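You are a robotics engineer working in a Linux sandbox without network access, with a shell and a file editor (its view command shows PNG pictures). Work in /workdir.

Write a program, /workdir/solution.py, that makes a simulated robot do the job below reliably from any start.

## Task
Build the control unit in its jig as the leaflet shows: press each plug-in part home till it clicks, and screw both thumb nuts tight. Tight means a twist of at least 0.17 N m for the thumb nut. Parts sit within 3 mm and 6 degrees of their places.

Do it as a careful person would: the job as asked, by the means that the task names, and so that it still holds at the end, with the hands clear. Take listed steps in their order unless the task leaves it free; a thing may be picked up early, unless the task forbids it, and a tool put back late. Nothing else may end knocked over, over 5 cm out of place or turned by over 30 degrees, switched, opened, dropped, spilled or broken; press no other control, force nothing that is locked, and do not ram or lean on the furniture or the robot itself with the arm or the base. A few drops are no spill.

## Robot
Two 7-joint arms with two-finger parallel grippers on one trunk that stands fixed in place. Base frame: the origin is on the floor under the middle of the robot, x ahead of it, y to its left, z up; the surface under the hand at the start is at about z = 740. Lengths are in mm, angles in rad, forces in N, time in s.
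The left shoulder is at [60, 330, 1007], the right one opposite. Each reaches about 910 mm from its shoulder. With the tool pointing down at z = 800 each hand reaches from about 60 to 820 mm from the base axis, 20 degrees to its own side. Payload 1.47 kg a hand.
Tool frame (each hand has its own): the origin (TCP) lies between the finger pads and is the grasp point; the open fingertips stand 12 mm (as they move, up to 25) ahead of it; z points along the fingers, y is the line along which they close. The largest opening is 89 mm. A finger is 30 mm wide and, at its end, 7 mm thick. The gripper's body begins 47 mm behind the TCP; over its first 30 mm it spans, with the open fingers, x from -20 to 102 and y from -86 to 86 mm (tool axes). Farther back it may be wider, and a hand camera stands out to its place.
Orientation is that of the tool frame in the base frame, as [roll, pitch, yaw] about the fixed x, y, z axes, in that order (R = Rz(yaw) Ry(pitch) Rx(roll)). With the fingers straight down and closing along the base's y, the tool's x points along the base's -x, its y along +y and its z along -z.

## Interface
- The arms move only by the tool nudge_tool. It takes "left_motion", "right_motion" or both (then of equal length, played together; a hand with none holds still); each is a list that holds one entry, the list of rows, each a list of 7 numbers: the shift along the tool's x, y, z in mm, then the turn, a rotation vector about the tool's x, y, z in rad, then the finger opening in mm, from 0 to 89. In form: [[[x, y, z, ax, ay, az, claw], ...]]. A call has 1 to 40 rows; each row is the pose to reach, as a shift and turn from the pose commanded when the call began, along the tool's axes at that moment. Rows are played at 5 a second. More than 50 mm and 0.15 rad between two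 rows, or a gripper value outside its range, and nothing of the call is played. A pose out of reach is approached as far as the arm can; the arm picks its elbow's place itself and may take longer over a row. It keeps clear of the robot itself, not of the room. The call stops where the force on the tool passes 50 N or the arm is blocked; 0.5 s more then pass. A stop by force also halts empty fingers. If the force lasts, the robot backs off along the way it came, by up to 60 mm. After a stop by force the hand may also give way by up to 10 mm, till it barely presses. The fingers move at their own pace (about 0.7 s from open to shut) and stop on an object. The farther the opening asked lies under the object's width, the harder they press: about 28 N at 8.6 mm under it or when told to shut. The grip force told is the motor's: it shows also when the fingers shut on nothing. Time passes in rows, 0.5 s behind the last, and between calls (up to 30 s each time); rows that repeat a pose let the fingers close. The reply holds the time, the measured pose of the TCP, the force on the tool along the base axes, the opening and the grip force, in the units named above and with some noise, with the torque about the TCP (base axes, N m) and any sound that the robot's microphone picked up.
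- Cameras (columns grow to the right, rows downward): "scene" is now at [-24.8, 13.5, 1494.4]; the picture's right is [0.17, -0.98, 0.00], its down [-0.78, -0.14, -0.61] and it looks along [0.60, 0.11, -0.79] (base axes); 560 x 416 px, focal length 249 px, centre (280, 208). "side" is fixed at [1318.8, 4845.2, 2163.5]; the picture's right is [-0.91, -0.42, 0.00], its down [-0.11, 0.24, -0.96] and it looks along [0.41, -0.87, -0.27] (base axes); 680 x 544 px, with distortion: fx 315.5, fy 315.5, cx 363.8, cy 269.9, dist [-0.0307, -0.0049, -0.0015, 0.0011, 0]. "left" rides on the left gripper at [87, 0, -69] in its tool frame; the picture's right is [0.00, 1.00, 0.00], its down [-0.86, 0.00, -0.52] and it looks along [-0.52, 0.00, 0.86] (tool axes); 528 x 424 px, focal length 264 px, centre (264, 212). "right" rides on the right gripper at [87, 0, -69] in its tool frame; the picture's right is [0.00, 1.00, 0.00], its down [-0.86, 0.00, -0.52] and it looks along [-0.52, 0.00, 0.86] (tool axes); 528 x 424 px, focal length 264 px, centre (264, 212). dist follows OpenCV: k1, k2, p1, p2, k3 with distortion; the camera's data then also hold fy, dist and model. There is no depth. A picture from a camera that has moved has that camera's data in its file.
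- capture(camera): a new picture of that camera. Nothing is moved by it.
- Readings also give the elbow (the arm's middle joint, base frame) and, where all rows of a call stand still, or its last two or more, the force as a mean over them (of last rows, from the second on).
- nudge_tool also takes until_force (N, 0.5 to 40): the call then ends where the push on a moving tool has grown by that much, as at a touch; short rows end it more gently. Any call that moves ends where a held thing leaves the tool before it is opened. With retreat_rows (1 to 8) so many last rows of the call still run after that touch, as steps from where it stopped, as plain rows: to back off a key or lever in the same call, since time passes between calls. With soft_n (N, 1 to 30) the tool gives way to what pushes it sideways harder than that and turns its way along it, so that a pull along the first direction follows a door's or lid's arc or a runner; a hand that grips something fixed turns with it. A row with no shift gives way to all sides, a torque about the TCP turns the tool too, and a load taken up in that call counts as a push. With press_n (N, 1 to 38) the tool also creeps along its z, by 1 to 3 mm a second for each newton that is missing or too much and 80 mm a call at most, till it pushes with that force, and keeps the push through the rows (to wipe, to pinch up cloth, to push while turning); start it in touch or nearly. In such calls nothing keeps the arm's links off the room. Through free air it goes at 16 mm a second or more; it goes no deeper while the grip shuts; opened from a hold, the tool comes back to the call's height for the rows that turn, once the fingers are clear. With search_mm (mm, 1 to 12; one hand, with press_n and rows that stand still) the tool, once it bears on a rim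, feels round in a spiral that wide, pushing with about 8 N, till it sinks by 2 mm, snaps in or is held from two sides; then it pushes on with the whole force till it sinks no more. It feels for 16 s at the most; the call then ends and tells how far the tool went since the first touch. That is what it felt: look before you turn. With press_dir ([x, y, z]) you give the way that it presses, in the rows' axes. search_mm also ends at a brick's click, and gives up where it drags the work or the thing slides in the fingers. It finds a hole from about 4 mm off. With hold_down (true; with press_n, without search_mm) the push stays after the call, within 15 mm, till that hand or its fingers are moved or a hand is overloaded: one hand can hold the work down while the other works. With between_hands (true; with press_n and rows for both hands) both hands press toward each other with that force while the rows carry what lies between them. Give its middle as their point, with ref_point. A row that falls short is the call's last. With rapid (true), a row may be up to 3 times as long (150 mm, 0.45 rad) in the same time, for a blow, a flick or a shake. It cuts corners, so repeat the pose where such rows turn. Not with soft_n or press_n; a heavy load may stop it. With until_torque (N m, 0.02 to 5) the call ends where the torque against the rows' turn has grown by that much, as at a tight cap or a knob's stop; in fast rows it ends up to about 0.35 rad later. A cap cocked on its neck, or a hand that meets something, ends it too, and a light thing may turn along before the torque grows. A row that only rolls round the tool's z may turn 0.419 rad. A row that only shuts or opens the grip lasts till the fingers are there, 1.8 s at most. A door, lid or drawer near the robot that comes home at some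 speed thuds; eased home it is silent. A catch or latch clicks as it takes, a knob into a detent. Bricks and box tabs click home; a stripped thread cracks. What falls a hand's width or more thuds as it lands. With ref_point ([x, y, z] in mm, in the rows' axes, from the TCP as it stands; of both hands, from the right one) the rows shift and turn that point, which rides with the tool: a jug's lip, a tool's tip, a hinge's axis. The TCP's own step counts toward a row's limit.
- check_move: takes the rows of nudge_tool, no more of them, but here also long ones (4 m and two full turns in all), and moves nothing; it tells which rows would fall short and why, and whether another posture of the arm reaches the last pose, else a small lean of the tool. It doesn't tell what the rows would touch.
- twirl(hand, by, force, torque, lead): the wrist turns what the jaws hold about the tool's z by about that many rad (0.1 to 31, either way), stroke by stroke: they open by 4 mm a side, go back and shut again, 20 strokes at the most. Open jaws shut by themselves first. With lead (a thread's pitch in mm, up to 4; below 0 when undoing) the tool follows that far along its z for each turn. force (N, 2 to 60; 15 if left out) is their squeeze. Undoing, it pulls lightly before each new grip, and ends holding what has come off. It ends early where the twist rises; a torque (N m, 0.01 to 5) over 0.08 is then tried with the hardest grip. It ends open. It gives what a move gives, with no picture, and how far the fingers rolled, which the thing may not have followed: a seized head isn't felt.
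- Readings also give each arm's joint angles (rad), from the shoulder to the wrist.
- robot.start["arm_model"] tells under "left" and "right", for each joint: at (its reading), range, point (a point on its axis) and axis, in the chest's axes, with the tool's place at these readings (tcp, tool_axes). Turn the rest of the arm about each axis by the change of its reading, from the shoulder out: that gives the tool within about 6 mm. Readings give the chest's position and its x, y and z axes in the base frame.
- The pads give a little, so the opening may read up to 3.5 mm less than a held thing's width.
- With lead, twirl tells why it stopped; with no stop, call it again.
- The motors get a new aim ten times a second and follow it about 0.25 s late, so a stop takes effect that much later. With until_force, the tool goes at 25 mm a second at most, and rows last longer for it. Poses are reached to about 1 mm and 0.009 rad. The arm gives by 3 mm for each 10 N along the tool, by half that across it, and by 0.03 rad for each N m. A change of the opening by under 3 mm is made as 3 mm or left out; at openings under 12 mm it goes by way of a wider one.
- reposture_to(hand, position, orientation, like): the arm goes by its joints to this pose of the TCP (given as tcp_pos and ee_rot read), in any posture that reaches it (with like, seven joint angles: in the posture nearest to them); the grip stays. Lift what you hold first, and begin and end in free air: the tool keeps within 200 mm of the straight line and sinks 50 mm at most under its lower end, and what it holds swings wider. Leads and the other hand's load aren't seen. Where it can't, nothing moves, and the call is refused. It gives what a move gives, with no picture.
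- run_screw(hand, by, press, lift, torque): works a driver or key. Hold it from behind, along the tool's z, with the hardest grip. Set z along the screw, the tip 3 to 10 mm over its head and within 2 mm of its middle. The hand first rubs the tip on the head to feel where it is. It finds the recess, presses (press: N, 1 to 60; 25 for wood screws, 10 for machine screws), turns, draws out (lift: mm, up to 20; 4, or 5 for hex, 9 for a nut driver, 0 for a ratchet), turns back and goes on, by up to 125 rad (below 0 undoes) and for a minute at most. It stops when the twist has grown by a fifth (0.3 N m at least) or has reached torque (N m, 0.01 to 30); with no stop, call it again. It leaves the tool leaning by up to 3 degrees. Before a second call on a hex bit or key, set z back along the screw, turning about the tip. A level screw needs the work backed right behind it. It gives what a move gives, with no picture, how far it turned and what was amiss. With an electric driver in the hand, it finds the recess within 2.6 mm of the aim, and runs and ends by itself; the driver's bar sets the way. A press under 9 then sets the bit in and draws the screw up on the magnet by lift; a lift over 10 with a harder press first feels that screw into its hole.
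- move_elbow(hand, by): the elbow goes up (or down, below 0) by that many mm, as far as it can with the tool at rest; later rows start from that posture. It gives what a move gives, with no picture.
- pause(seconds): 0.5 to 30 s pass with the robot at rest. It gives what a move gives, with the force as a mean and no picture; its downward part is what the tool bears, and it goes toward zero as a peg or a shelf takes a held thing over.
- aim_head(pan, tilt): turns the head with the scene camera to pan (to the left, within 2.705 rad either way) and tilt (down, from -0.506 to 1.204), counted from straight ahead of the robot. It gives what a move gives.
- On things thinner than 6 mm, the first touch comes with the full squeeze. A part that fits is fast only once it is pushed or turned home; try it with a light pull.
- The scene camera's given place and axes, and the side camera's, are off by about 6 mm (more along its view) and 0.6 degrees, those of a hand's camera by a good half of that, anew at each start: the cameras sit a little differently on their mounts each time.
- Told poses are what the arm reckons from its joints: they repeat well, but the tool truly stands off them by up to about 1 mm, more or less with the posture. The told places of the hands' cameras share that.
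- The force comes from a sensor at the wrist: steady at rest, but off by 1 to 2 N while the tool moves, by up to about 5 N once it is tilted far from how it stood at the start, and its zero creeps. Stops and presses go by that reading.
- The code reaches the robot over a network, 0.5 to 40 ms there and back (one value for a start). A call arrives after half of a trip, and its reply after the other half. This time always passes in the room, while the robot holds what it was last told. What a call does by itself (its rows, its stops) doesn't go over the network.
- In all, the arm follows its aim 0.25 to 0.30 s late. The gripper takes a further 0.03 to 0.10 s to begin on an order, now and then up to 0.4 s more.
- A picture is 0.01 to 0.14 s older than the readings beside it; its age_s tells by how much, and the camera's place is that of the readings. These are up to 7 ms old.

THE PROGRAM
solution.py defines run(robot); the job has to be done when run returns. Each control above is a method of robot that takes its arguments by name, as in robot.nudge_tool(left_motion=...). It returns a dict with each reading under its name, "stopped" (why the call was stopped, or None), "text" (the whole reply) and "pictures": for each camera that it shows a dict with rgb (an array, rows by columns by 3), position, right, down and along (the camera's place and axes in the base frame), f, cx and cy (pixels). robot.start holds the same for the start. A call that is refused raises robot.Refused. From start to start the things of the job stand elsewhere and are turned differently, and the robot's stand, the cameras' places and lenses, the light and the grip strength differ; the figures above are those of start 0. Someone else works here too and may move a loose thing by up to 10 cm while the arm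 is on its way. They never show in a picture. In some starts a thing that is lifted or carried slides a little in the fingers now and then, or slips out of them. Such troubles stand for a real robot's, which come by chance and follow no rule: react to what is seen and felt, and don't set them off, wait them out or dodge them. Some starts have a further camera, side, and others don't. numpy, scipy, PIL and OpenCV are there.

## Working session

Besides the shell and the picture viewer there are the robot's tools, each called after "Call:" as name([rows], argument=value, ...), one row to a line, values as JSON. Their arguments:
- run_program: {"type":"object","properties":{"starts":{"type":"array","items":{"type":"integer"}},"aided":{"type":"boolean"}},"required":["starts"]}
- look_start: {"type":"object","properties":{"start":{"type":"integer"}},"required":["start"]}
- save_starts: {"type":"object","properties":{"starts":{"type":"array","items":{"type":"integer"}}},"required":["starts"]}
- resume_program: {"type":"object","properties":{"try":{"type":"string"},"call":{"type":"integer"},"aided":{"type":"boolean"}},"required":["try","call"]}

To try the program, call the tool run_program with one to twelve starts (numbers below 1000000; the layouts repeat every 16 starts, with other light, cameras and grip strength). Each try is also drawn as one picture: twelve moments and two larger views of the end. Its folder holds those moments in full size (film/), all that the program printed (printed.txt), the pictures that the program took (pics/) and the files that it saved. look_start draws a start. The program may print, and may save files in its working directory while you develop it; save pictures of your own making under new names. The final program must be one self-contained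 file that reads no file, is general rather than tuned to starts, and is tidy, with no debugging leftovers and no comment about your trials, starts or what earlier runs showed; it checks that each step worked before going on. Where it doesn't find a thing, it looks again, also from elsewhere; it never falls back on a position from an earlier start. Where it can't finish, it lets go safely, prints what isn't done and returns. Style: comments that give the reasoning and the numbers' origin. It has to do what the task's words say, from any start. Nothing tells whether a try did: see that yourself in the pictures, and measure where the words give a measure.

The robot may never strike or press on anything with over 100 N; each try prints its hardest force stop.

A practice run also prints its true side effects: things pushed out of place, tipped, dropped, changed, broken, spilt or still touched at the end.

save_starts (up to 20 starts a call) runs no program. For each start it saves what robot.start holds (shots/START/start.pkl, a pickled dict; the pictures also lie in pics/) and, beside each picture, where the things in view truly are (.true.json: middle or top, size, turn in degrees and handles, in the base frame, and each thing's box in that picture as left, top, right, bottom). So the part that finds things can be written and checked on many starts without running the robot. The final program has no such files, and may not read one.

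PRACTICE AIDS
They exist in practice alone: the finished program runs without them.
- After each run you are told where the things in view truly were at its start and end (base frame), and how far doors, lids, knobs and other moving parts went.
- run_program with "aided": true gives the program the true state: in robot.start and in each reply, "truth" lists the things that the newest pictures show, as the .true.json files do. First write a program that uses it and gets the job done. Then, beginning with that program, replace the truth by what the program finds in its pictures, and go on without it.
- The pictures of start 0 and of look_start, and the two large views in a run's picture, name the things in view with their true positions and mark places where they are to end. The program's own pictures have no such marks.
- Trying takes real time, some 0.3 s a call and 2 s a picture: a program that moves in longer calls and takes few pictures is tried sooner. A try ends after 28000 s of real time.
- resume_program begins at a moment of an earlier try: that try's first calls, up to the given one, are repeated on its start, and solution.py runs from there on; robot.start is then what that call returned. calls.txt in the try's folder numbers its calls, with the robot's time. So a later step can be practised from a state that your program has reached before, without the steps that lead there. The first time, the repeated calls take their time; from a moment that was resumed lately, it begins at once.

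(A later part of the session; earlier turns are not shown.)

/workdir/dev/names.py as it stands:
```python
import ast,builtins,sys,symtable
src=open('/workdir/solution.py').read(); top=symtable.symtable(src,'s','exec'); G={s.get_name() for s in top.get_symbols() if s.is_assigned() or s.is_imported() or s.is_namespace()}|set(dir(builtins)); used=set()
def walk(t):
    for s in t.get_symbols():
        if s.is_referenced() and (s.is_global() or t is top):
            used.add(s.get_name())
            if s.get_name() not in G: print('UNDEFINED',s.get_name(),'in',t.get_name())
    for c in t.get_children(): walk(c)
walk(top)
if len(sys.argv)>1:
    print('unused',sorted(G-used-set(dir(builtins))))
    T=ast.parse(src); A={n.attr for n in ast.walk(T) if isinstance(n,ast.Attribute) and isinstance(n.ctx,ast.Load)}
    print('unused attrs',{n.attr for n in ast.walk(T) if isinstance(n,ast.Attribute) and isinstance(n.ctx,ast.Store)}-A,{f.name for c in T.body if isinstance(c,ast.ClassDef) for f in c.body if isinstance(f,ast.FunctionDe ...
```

```bash
cd /workdir; wc -l src/*.py; cat dev/build.sh; cat dev/cfg.json; cat dev/tail_dev.py; cat dev/s_all.py; ls runs | tail -20
```

```text
   10 src/00_head.py
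  170 src/10_geom.py
  178 src/20_models.py
  219 src/30_vision.py
  285 src/35_find.py
  175 src/40_bench.py
  359 src/50_arm.py
  119 src/60_grasp.py
  440 src/70_job.py
 1955 total
#!/bin/bash
# usage: dev/build.sh [tail]
cd /workdir; cat src/*.py ${1:+dev/tail_$1.py} > solution.py; python -c "import solution"
python dev/names.py
{"script":"s_all.py","until":20,"steps":{"34":[1,15,16,17,18,19],"36":[0,1,13,17,18,19],"46":[1,9,10,13,14],"39":[1,4,11,12,14]}}


import sys, pickle, time, os, json, re, traceback
_G={}
def _reg():
    R={}
    for k in KINDS+[POWER_BOARD,UNIT_COVER]: R['k'+k.name]=k; R['s'+k.name]=k.shape
    R.update(JIG=JIG,TRAY=TRAY,LEAFLET=LEAFLET,robot=_G['robot']); R.update({f'st{i}':s for i,s in enumerate(STEPS)}); return R
def save(job,name):
    ids={id(v):k for k,v in _reg().items()}
    class P(pickle.Pickler):
        def persistent_id(s,o): return ids.get(id(o))
    job.left.readings.pop('pictures',None)
    P(open(f'ck_{_G["n"]}_{name}.pkl','wb')).dump(job)
def load(f):
    class U(pickle.Unpickler):
        def persistent_load(s,k): return _reg()[k]
        def find_class(s,m,n): return globals()[n] if n in globals() and 'numpy' not in m and 'scipy' not in m else super().find_class(m,n)
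    return U(open(f,'rb')).load()
def overlay(view,bodies,centre,r,out,text):
    c=view.pixels(centre); s=out/(2*r); M=np.array([[s,0,-(c[0]-r)*s],[0,s,-(c[1]-r)*s]])
    im=cv2.warpAffine((255*(view.raw[...,::-1]/255.)**.8).astype(np.uint8),M,(out,out),flags=cv2.INTER_CUBIC)
    for i,(sh,T) in enumerate(bodies):
        for u in view.pixels(outline(sh,T,view.behind(bodies[:i]),4/s,sh.radius>90)[0]):
            x,y=np.round(M@[*u,1]).astype(int)
            if 0<=x<out and 0<=y<out: im[y,x]=(255,0,255) if im[y,x].mean()>110 else (0,255,0)
    cv2.putText(im,text,(2,11),0,0.38,(0,255,255),1); return im
def note(*a,show=None):
    print(f'[{_G["n"]}]',*[round(float(x),2) if isinstance(x,(float,np.floating)) else np.round(x,3 if abs(x).max()<.1 else 1) if isinstance(x,np.ndarray) else x for x in a])
    if show:
        sh,T=show[1][0]; os.makedirs('v',exist_ok=True)
        for i,v in enumerate(show[0]):
            big=sh.radius>90; tag=f'{_G["n"]:04d}_{a[0].split()[0]}{i}'
            cv2.imwrite(f'v/{tag}.png',overlay(v,show[1],v.T[:3,3]+v.T[:3,2]*99 if big else at(T,sh.middle),264 if big else 75,600 if big else 300,tag))
        pickle.dump(([dict(picture=v.picture,T=v.T,gain=v.gain) for v in show[0]],[T for _,T in show[1]],[(a.tool,a.gap,a.load and a.load.name,a.grip) for a in _G['job'].arms]),open(f'v/{tag}.pkl','wb'))
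class Spy:
    def __init__(s,r): s.r=r; s.start=r.start; s.Refused=r.Refused
    def __getattr__(s,name):
        def f(**k):
            _G['n']+=1
            try: rep=getattr(s.r,name)(**k)
            except s.Refused as e: _G['calls'].write(f'{_G["n"]} {name} REFUSED {e}\n'); raise
            h=k.get('hand') or k.get('camera') or ('left' if 'left_motion' in k else 'right')
            known=('text','pictures','truth','time_s','chest position','chest axes','head pan, tilt')
            other={q:v for q,v in rep.items() if q not in known and not q.startswith(('left','right','taken','stops so','stopped in')) and v is not None}
            o={q:v for q,v in k.items() if q not in('hand','camera','left_motion','right_motion','position','orientation','like')}
            _G['calls'].write(f'{_G["n"]} t={rep.get("time_s")} {name} {h} {len(k.get(h+"_motion",[[]])[0])} {o} p={rep.get(h+"_tcp_pos")} F={rep.get(h+"_contact_force")} M={rep.get(h+"_torque")} gap={rep.get(h+"_finger_gap")} g={rep.get(h+"_grasp_force")} {other}\n')
            _G['texts'].write(f'--- {_G["n"]}\n'+'\n'.join(l for l in rep['text'].split('\n') if not l.startswith(('left','right','chest','head','time_s')))+'\n')
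            if name=='capture' and rep.get('truth'): _G['truth'].write(f'{_G["n"]} '+json.dumps(rep['truth'])+'\n')
            return rep
        return f
def run(robot):
    cfg=json.load(open('/workdir/dev/cfg.json')); out=sys.stdout; sys.stdout=open('log.txt','w',buffering=1); t0=time.time()
    np.set_printoptions(suppress=True,precision=3,linewidth=170)
    _G.update(n=0,robot=Spy(robot),calls=open('replies.txt','w',buffering=1),texts=open('texts.txt','w',buffering=1),truth=open('truth.txt','w',buffering=1))
    sys.modules.setdefault(Job.__module__,type(sys)('m')).__dict__.update({k:v for k,v in globals().items() if isinstance(v,type) and v.__module__==Job.__module__})
    try:
        if robot.start.get('time_s',1)>0:
            job=_G['job']=load(cfg['ck']); job.left.readings.update(robot.start); _G['n']=int(cfg['ck'].split('ck_')[1].split('_')[0])
        else:
            job=_G['job']=Job(_G['robot'])
        exec(open('/workdir/dev/'+cfg['script']).read(),globals(),dict(job=job,cfg=cfg))
    except Exception: traceback.print_exc(file=sys.stdout); out.write(traceback.format_exc()[-300:])
    print('real',time.time()-t0); out.write(f'done {_G["job"].done}\n')
if not job.bench.large:
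    job.survey(0); save(job,'survey')
def fit(job,step,old=Job.fit):
    save(job,f'held{job.done}'); old(job,step)
Job.fit=fit
for i in cfg.get('steps',{}).get(os.getcwd().split('start')[-1].split('_')[0],range(cfg['until'])):
    if i>=job.done:
        job.done=i; job.do(STEPS[i]); job.done+=1; save(job,f'done{job.done}')
009_start46
009_start47
010_start32
010_start34
011_start32
012_start34
012_start46
013_start34
013_start36
013_start39
013_start46
014_start34
014_start36
014_start39
014_start46
015_start46
016_start34
016_start36
016_start39
016_start46
```

```bash
cd /workdir; cat src/70_job.py
```

```text
# ---------------------------------------------------------------------------
# The job.
# ---------------------------------------------------------------------------
class Step:
    """A part's place on the jig or the board, and how far it slides to get there."""

    def __init__(self, kind, base, xy, height, travel):
        self.kind, self.base, self.place, self.travel = kind, base, pose([*xy, height]), travel


SHIFTS = (0, -30, 30, -15, 15)                    # of the viewpoints, from one scan to the next
NUT_TORQUE = 0.25                                 # N m: well over the 0.17 that is asked
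NUT_PITCH = 0.8                                   # an M5 thread
BOARD_TOP, COVER_TOP = POST_TOP + 2.2, CASE_RIM + 41.2
STEPS = (
    [Step(COPPER, JIG, (0, 0), CASE_FLOOR + 8, 3),
     Step(POWER_BOARD, JIG, (0, 0), POST_TOP, STUD_TOP - POST_TOP),
     Step(MODULE, BOARD, MODULE_SOCKET, 37.1, 6.8)]
    + [Step(CAPACITOR, BOARD, xy, 34.2, 8) for xy in CAPACITOR_SOCKETS]
    + [Step(RELAYS[index == 1], BOARD, xy, 38.2, 9.7) for index, xy in enumerate(RELAY_SOCKETS)]
    + [Step(kind, BOARD, xy, 22.5, 6.6) for kind, xy in zip(FUSES, FUSE_SOCKETS)]
    + [Step(LINK, BOARD, xy, 25, 9) for xy in LINK_SOCKETS]
    + [Step(SPACER, JIG, xy, BOARD_TOP + 42, STUD_TOP - BOARD_TOP) for xy in STUDS]
    + [Step(UNIT_COVER, JIG, (0, 0), CASE_RIM, 11)]
    + [Step(NUT, JIG, xy, COVER_TOP + 14, STUD_TOP - COVER_TOP) for xy in STUDS])


def squared(kind, grip):
    """The pose in the tool frame that a part takes as the pads shut on it."""
    middle, R = at(grip, kind.top - Z * kind.body[2] / 2), grip[:3, :3]
    across = max(np.r_[R.T, -R.T], key=lambda axis: axis[1])
    if kind.round and abs(R[1, 2]) < 0.7:
        across = unit(Y - R[1, 2] * R[:, 2])
    return pose(-middle[1] * Y) @ about(middle, align(across, Y)) @ grip


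def must_tip(kind, T):
    """Whether a part stands so that neither hand could get at its top."""
    return abs(T[2, 2]) < 0.7 if kind in (NUT, COPPER) else T[2, 2] < -0.7 and not kind.two_way


class Job:
    def __init__(self, robot):
        self.bench, readings = Bench(), dict(robot.start)
        self.left, self.right = (Arm(robot, name, readings, self.bench) for name in ("left", "right"))
        self.left.other, self.right.other = self.right, self.left
        self.arms = self.left, self.right
        self.done = 0                             # how many of the steps
        self.searches = 0                         # how often the mat was gone over again
        self.tried, self.awkward = [], []         # in this step: grasps made, parts out of reach

    # -- Looking -------------------------------------------------------------

    def scan(self, arm, shift):
        """Overlapping views of this arm's part of the mat."""
        rows = (560, 330, 110) if arm is self.left else (-60, -280)
        return [arm.look_down((x + shift, y + shift), 290) for row, y in enumerate(rows)
                for x in (400, 565, 730)[::1 - 2 * (row % 2)]]

    def survey(self, shift):
        """Calibrate both cameras and find everything on the mat."""
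        bench = self.bench
        views = {arm: arm.calibrate(self.scan(arm, shift)) for arm in (self.right, self.left)}
        bench.find_mat(views[self.left] + views[self.right])
        eye = np.array([640.0 + shift, 150, 1150])
        R = down(heading(eye - self.left.chain.shoulder), 0.8)
        self.left.go(pose(eye - R @ CAMERA[:3, 3], R))
        far = [view for own in views.values() for view in own if view.T[0, 3] > 650]
        bench.settle(LEAFLET, find_leaflet(far + [self.left.look()], Plan(*BEHIND_WORK, 6), bench.table))
        for shape in (JIG, TRAY, BOARD, COVER):
            bench.seek(shape, views[self.right if shape is TRAY else self.left], MAT_AREA)
        if len(bench.large) < 5:
            raise Trouble("the jig, the tray, the board, the cover or the leaflet wasn't found")
        for arm, shape in ((self.left, JIG), (self.right, TRAY)):
            bench.large[shape], views[arm] = arm.square_up(shape, bench.large[shape], views[arm])
        bench.take_stock(list(views.values()), Plan(*WORK_AREA, 2))

    def search_mat(self):
        """Look over all of the mat again, each time from other places."""
        self.searches += 1
        views = [self.scan(arm, SHIFTS[self.searches % len(SHIFTS)]) for arm in self.arms]
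        self.bench.seek(TRAY, views[1], MAT_AREA)
        for step in STEPS[self.done:]:
            if step.kind.large:
                self.bench.seek(step.kind.shape, views[0], MAT_AREA)
        self.bench.take_stock(views, Plan(*WORK_AREA, 2))

    def examine(self, part):
        """Look closely at where a part is thought to be, from over both its ends, with the
        hand that is likely to take it. Returns the part as it is seen there, or None."""
        bench, xy, along = self.bench, part.middle[:2], part.T[:3, 2]
        choice = self.direct_grasp(part.kind, part.T, bench.room())
        arm = choice[0] if choice else min(self.arms, key=lambda arm: norm(part.middle - arm.chain.shoulder))
        if abs(along[2]) > 0.7:
            along = np.cross(Z, part.middle - arm.chain.shoulder)
        along = unit(along @ turn(0.4 * (self.searches % 3) * Z) * [1, 1, 0])[:2]
        views = [arm.look_down(xy + side * 75 * along, 190) for side in SIDES]
        for reach in (30, 110):                   # someone may have moved it by 10 cm
            bench.take_stock([views], Plan(xy - reach - 40, xy + reach + 40, 2))
            for again in bench.known(part.kind):
                if norm(again.middle[:2] - xy) < reach:
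                    return again if reach == 30 else None
        return None

    def locate(self, kind):
        for _ in range(6):
            if not self.bench.known(kind):
                self.search_mat()
            # Of like parts, one that has given trouble waits for its turn.
            for part in sorted(self.bench.known(kind), key=lambda part: self.troubles(part.middle))[:1]:
                part = self.examine(part)
                if part:
                    return part
        raise Trouble(f"no {kind.name} was found")

    def locate_large(self, kind):
        bench, arm, shape = self.bench, self.left, kind.shape
        for _ in range(3):
            place = bench.large[shape][:3, 3]
            across = unit(np.cross(Z, place - arm.chain.shoulder))
            views = [arm.look_down(place + side * 70 * across, 270) for side in SIDES]
            if not bench.seek(shape, views, (place - 260, place + 260)):
                self.search_mat()
            elif norm(bench.large[shape][:3, 3] - place) < 40:
                return Part(kind, bench.large[shape])
        raise Trouble(f"the {kind.name} wasn't found")

    # -- Getting a part into the left hand -------------------------------------

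    def seat(self, step, grip, room):
        """Of the part's like poses in its place, the one that leaves the hand most room.
        Returns how it is turned, and the opening at which to let go."""
        kind = step.kind
        width = kind.width(grip)
        yaws = np.radians([0] if kind.large else range(0, 360, 30 if kind.round else 180))
        place = self.bench.large[step.base] @ step.place
        outward = place[:3, 3] - self.left.chain.shoulder
        tools = sorted(((place @ spin(yaw * Z) @ inv(grip), yaw) for yaw in yaws),
                       key=lambda option: -option[0][:3, 0] @ outward)
        for play, (tool, yaw) in itertools.product((7, 4, 2), tools):
            if (hand_fits(room, tool, width, min(width + 2 * play, 89)) and self.left.reaches(tool)
                    and self.left.reaches(pose((step.travel + 50) * Z) @ tool)):
                return spin(yaw * Z), np.clip(width + 2 * min(play, 3), 13, 89)
        return None

    def troubles(self, place):
        """How often a part at this place has defied the hands."""
        grasps = sum(norm(tool[:2, 3] - place[:2]) < 35 for tool in self.tried)
        return grasps // 2 + sum(norm(other - place) < 20 for other in self.awkward)

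    def fresh(self, grasp):
        """A grasp that has failed twice isn't tried again."""
        return sum(np.less(apart(grasp.tool, tool), (12, 0.2)).all() for tool in self.tried) < 2

    def direct_grasp(self, kind, T, room):
        """An arm, a use and a grasp that lead to the part's place without setting it down."""
        grasp = plan_grasp(self.left, kind, T, TOP, room, lambda grasp:
                           self.fresh(grasp) and self.seat(STEPS[self.done], grasp.grip, room))
        if grasp:
            return self.left, TOP, grasp
        grasp = not kind.large and plan_grasp(self.right, kind, T, SIDE, room, self.fresh)
        return (self.right, SIDE, grasp) if grasp else None

    def moving_grasp(self, kind, T, room):
        """An arm, a use and a grasp to move the part with. To tip it over by a quarter
        turn, the hand has to lean about half of that the other way."""
        def suits(grasp):
            tips = grasp.tool[2, 2] > -0.9 and abs(grasp.grip[1, 2]) < 0.2
            return self.fresh(grasp) and (tips or not must_tip(kind, T))

        choices = [(arm, ANY, plan_grasp(arm, kind, T, ANY, room, suits)) for arm in self.arms]
        return min((choice for choice in choices if choice[2]), key=lambda choice: choice[2].cost, default=None)

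    def close_in(self, arm, grasp):
        """See once more where the part is, then take it."""
        kind, giver = grasp.kind, arm.other if arm.other.load else None
        overlap = tip(grasp.width) - at(grasp.grip, kind.shape.points)[:, 2].min()
        views = arm.approach(grasp.tool @ pose(-min(overlap + 7, 30) * Z), grasp.opening, not giver)
        views = [view.behind(giver.bodies() if giver else []).moved(inv(grasp.tool)) for view in views]
        # Turning a standing cylinder changes nothing, so noise mustn't turn the hand.
        turning = 1e-4 if kind.round and abs(grasp.grip[2, 2]) > 0.7 else 0.05
        seen = Sighting(kind, grasp.grip, views, (3, 3, 3, 0.003, 0.003, turning), (8, 5, 3, 2, 1.5))
        seen = Sighting(kind, seen.T, views[1:], NO_SLACK, (1.5,))
        moved = seen.middle - at(grasp.grip, kind.shape.middle)
        note("take", kind.name, arm.name, "cost", grasp.cost, "rating", seen.rating, "moved", moved, rotvec(seen.T @ inv(grasp.grip)), show=(views, [(kind.shape, seen.T)]))
        if seen.rating < 0.25 or norm(moved) > 6:
            raise Trouble(f"the {kind.name} is no longer where it was")
        if kind is CAPACITOR and giver and not disc_on_top(seen.T, views):
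            giver.grip = reversed_ends(kind, giver.grip)
            raise Trouble("the capacitor is the wrong way round")
        T = grasp.tool @ seen.T
        tool = T @ inv(grasp.grip)
        if norm(moved[:2]) > 1.5:
            arm.line(tool @ pose((inv(tool) @ arm.goal)[2, 3] * Z))
        if arm.feel(tool) > 1.5:
            raise Trouble(f"the fingers met something on their way to the {kind.name}")
        if not arm.take(kind, T):
            self.bench.empty_places.append(at(T, kind.shape.middle))
            raise Trouble(f"the {arm.name} hand didn't get the {kind.name}")
        note("grip", at(arm.grip, kind.top) - at(grasp.grip, kind.top), arm.gap)

    def pick(self, arm, part, grasp):
        self.tried.append(grasp.tool)
        self.close_in(arm, grasp)
        self.bench.forget(part)
        if arm.feel(pose(20 * Z) @ arm.goal, 15, 0):
            arm.release(grasp.opening)
            raise Trouble(f"the {part.kind.name} doesn't come free")
        arm.check_load()

    def resting_place(self, arm):
        """A free place to set the arm's load down, if possible one with a direct grasp."""
        kind, room, tool = arm.load, self.bench.room(), arm.tool
        if abs(arm.grip[2, :3]).max() > 0.98:     # held square: the hand can point straight down
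            tool = pose(R=down(0))
        if must_tip(kind, tool @ arm.grip):
            tool = min((tool @ spin(side * np.pi / 2 * Y) for side in SIDES), key=lambda T: T[2, 2])
        T = settled(kind, tool @ arm.grip, 0)
        T = pose(-at(T, kind.shape.middle) * [1, 1, 0]) @ T
        fingers_low = at(T @ inv(arm.grip), fingers(arm.gap).points)[:, 2].min()
        T = pose(max(0.5 - fingers_low, 0) * Z) @ T
        shoulders = np.array([arm.chain.shoulder, self.arms[int(abs(T[2, 2]) < 0.7)].chain.shoulder])
        places, tried, fallback = self.bench.free_places(), [], None
        for place in sorted(places, key=lambda place: abs(norm(shoulders - place) - EASY_REACH).max()):
            if len(tried) < 14 and all(norm(place - other) > 20 for other in tried):
                tried.append(place)
                # Best with its top toward the right shoulder: that hand's wrist then stays unturned.
                first = heading(shoulders[1] - place) - heading(T[:3, 2] - 0.01 * (T @ inv(arm.grip))[:3, 0])
                for yaw in first + np.radians([0, 35, -35, 70, -70, 105, -105, 140, -140]):
                    rest = pose(place, turn(yaw * Z)) @ T
                    tool = pose(1 * Z) @ rest @ inv(arm.grip)
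                    if (hand_fits(room, tool, round(arm.gap), round(arm.gap) + 14) and arm.reaches(tool)
                            and arm.reaches(pose(30 * Z) @ tool)):
                        fallback = rest if fallback is None else fallback
                        choice = self.direct_grasp(kind, settled(kind, rest, place[2]), room)
                        if choice and choice[2].opening - choice[2].width > 13:
                            return rest
        if fallback is None:
            raise Trouble(f"there is no room to set the {kind.name} down")
        return fallback

    def set_down(self, arm):
        kind, rest = arm.load, self.resting_place(arm)
        note("set down", kind.name, rest[:3, 3])
        tool = rest @ inv(arm.grip)
        arm.go(pose(20 * Z) @ tool)
        arm.feel(pose(-1.5 * Z) @ tool, 3, 6)
        part = Part(kind, arm.tool @ arm.grip)
        arm.release(arm.gap + 14)
        self.bench.remember(part)
        arm.back_off(35)

    def hand_over(self):
        """The hands meet at a right angle over the tray, each leaning by half of it."""
        giver, taker, kind = self.right, self.left, self.right.load
        meeting = self.bench.large[TRAY][:3, 3] + 120 * Z
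        giver.go(pose(meeting, frame(-Y - Z, Y - Z)) @ pose(-giver.grip[:3, 3]))
        T = giver.tool @ giver.grip
        R = frame(X, -T[:3, 2])
        width = kind.width(squared(kind, inv(pose(R=R)) @ T))
        tool = pose(T[:3, 3], R) @ pose((kind.bite - tip(width)) * Z)
        taker.go(tool @ pose([-50, 0, -110]), width + 14, alone=False)
        self.close_in(taker, Grasp(kind, T, tool, width, 7, 0))
        giver.release(giver.gap + 14)
        giver.back_off(80, 120)
        taker.check_load()

    def fetch(self, kind):
        for _ in range(4):
            part = self.locate_large(kind) if kind.large else self.locate(kind)
            room = self.bench.room()
            choice = self.direct_grasp(kind, part.T, room) or self.moving_grasp(kind, part.T, room)
            if not choice:
                self.awkward.append(part.middle)
                raise Trouble(f"no hand can get at the {kind.name}")
            arm, use, grasp = choice
            self.pick(arm, part, grasp)
            if use == SIDE:
                self.hand_over()
            if use != ANY:
                return
            self.set_down(arm)
        raise Trouble(f"the {kind.name} doesn't come to lie well")

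    # -- Fitting ---------------------------------------------------------------

    def refit(self, shape, views, reaches=(6, 4, 2, 1.5)):
        """The pose of the jig, or of the board, which has some play on the studs."""
        arm, bench = self.left, self.bench
        hiding = bench.fitted + [(other, bench.large[other]) for other in (BOARD, COVER)
                                 if other is not shape and other in bench.large]
        views = [view.behind(hiding + ([(arm.load.shape, view.T @ inv(arm.mount) @ arm.grip)]
                                       if arm.load else [])) for view in views]
        slack = (0.3, 0.3, 0.3, 1e-4, 1e-4, 1e-3) if shape is JIG else (1, 1, 0.3, 3e-4, 3e-4, 0.02)
        fit = Fit(shape, bench.large[shape], views, slack, reaches, 4, True)
        note("refit", fit.support, (fit.T - bench.large[shape])[:3, 3], rotvec(fit.T @ inv(bench.large[shape])))
        if fit.support > 0.15:
            bench.large[shape] = fit.T
        return bench.large[shape]

    def line_up(self, step):
        """Hold the part over its place and see both together, so that what is amiss with
        the arm's own pose drops out. Returns the part's pose on its base, and the opening."""
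        arm, bench = self.left, self.bench
        seat = self.seat(step, arm.grip @ pose(-2 * Z), bench.room())
        if not seat:
            self.set_down(arm)
            raise Trouble("it can't be fitted as it is held")
        place = step.place @ seat[0]
        views = arm.approach(pose((step.travel + 12) * Z) @ bench.large[step.base] @ place @ inv(arm.grip))
        arm.check_load()
        arm.regard(views)
        self.refit(step.base, views)
        note("base", show=(views[1:], [(step.kind.shape, arm.tool @ arm.grip), (step.base, bench.large[step.base])]))
        return place, seat[1]

    def lower(self, step, home):
        """Let the held part down to its first touch."""
        arm = self.left
        tool = home @ inv(arm.grip)
        arm.line(pose((step.travel + 4) * Z) @ tool, speed=40)
        if not arm.feel(pose((step.travel - 4) * Z) @ tool, 5, 8) and step.travel > 4:
            arm.feel(pose(-1 * Z) @ tool, 8)
        note("lowered", arm.tool[:3, 3] - tool[:3, 3])

    def height(self, home):
        """How far the held part is above its place."""
        return (self.left.tool @ self.left.grip - home)[2, 3]

    def let_go(self, opening):
        arm = self.left
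        arm.release(opening)
        arm.line(pose(25 * Z) @ arm.goal, pose(25 * Z) @ arm.goal, speed=70)

    def plug_in(self, step, home, opening):
        """Press a part till it clicks. The grip holds to 25 N or more; a part that slides in
        it is pressed home with the fingertips. It is never pulled back out of its
        contacts: the board, which lies loose, would come along."""
        arm, clicks = self.left, self.left.clicks
        self.lower(step, home)
        if self.height(home) > step.travel - 0.5:
            arm.search()
        if step.kind is CAPACITOR and arm.clicks == clicks and self.height(home) < 1:
            arm.grip = reversed_ends(CAPACITOR, arm.grip)
            raise Trouble("no contact took it, so it is the wrong way up")
        clicked = arm.clicks > clicks or arm.press()
        note("pressed", self.height(home), clicked)
        self.let_go(opening)
        if not clicked:
            touch = pose(home[:3, 3] + tip(0) * Z, arm.goal)
            arm.line(pose((step.travel + 5) * Z) @ touch, speed=40, claw=0)
            note("touch", arm.feel(touch, 5, 10))
            clicked = arm.press()
            self.let_go(opening)
        return clicked

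    def lay_in(self, step, home, opening):
        """Let a part down over the studs or into its nest."""
        self.lower(step, home)
        if self.height(home) > 2:
            self.left.search()
            self.left.feel(pose(-(self.height(home) + 1) * Z) @ self.left.goal, 8)
            note("searched", (self.left.tool @ self.left.grip - home)[:3, 3])
            if self.height(home) > 2.5:
                raise Trouble("it doesn't go down into its place")
        self.let_go(opening)
        return True

    def screw_on(self, step, home, opening):
        """A nut slips 3 mm onto its stud and then takes about six turns. It is tight once
        a fresh grip, too, meets the torque at once."""
        arm = self.left
        self.lower(step, home)
        if self.height(home) > step.travel - 2:
            arm.search()
            note("searched", (self.left.tool @ self.left.grip - home)[:3, 3])
            if self.height(home) > step.travel - 2:
                raise Trouble("it doesn't slip onto its stud")
        arm.release(opening + 4)
        # The wrist turns about the stud, with the fingertips 6 mm over the cover.
        tool = pose(home[:3, 3] + (tip(opening) + 6 - NUT.height) * Z, frame(arm.goal[:3, 0], -Z))
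        for _ in range(8):
            arm.line(pose(3 * Z) @ tool, tool, tool, speed=20)
            reply = arm.call("twirl", hand=arm.name, by=31, force=20, torque=NUT_TORQUE, lead=NUT_PITCH)
            arm.aim, arm.claw, stop = arm.told, opening + 7, reply["stopped"] or ""
            note("twirled", (arm.tool - tool)[:3, 3], reply["fingers rolled"], stop, reply.get("heard"))
            tight = "torque" in stop and reply["fingers rolled"] < 1.5
            if tight or arm.gap < NUT.body[0] - 4:
                break
        self.let_go(opening + 7)
        return tight

    def fit(self, step):
        """Put the held part in its place. A plug's click shows that it is home; anything
        else has to be seen there once it is let go."""
        arm, kind, bench = self.left, step.kind, self.bench
        place, opening = self.line_up(step)
        method = self.plug_in if kind in PLUGS else self.screw_on if kind is NUT else self.lay_in
        fast = method(step, bench.large[step.base] @ place, opening)
        views = [arm.look(HAND_SHADE)]
        home = bench.large[step.base] @ place
        seen = Sighting(kind, home, views, (2, 2, 0.02, 1e-4, 1e-4, 0.05), (7, 4, 2, 1.5), True)
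        note("after", kind.name, seen.rating, (seen.T - home)[:3, 3], show=(views, [(kind.shape, home)]))
        if not fast or kind not in PLUGS and (seen.rating < 0.15 or apart(seen.T, home)[0] > 2.6):
            bench.remember(Part(kind, home))
            raise Trouble("it isn't home")
        if kind.large:
            bench.large[kind.shape] = home
        else:
            bench.fitted.append((kind.shape, home))

    # -- Carrying on after trouble ---------------------------------------------

    def recover(self, keep):
        """Draw the hands back, and set down what they hold unless it is to be kept."""
        for arm in self.arms:
            if arm.load and arm.empty:
                T = arm.tool @ arm.grip
                self.bench.remember(Part(arm.load, settled(arm.load, T, self.bench.table), SURE_RATING))
                arm.load = None
            if apart(arm.tool, arm.other.tool)[0] < 110 or not arm.clear([arm.tool], 12):
                arm.feel(arm.goal @ pose(-60 * Z), 20, 0)
        for arm in self.arms:
            if arm.load and not (keep and arm is self.left and arm.grip[2, 2] < -0.6):
                self.set_down(arm)

    def do(self, step):
        self.tried, self.awkward = [], []
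        for attempt in range(8):
            try:
                if attempt:
                    self.recover(keep=attempt % 3 > 0)
                if not self.left.load:
                    self.fetch(step.kind)
                return self.fit(step)
            except Trouble as trouble:
                print(f"{step.kind.name}: {trouble}")
        raise Trouble(f"the {step.kind.name} couldn't be fitted")
```

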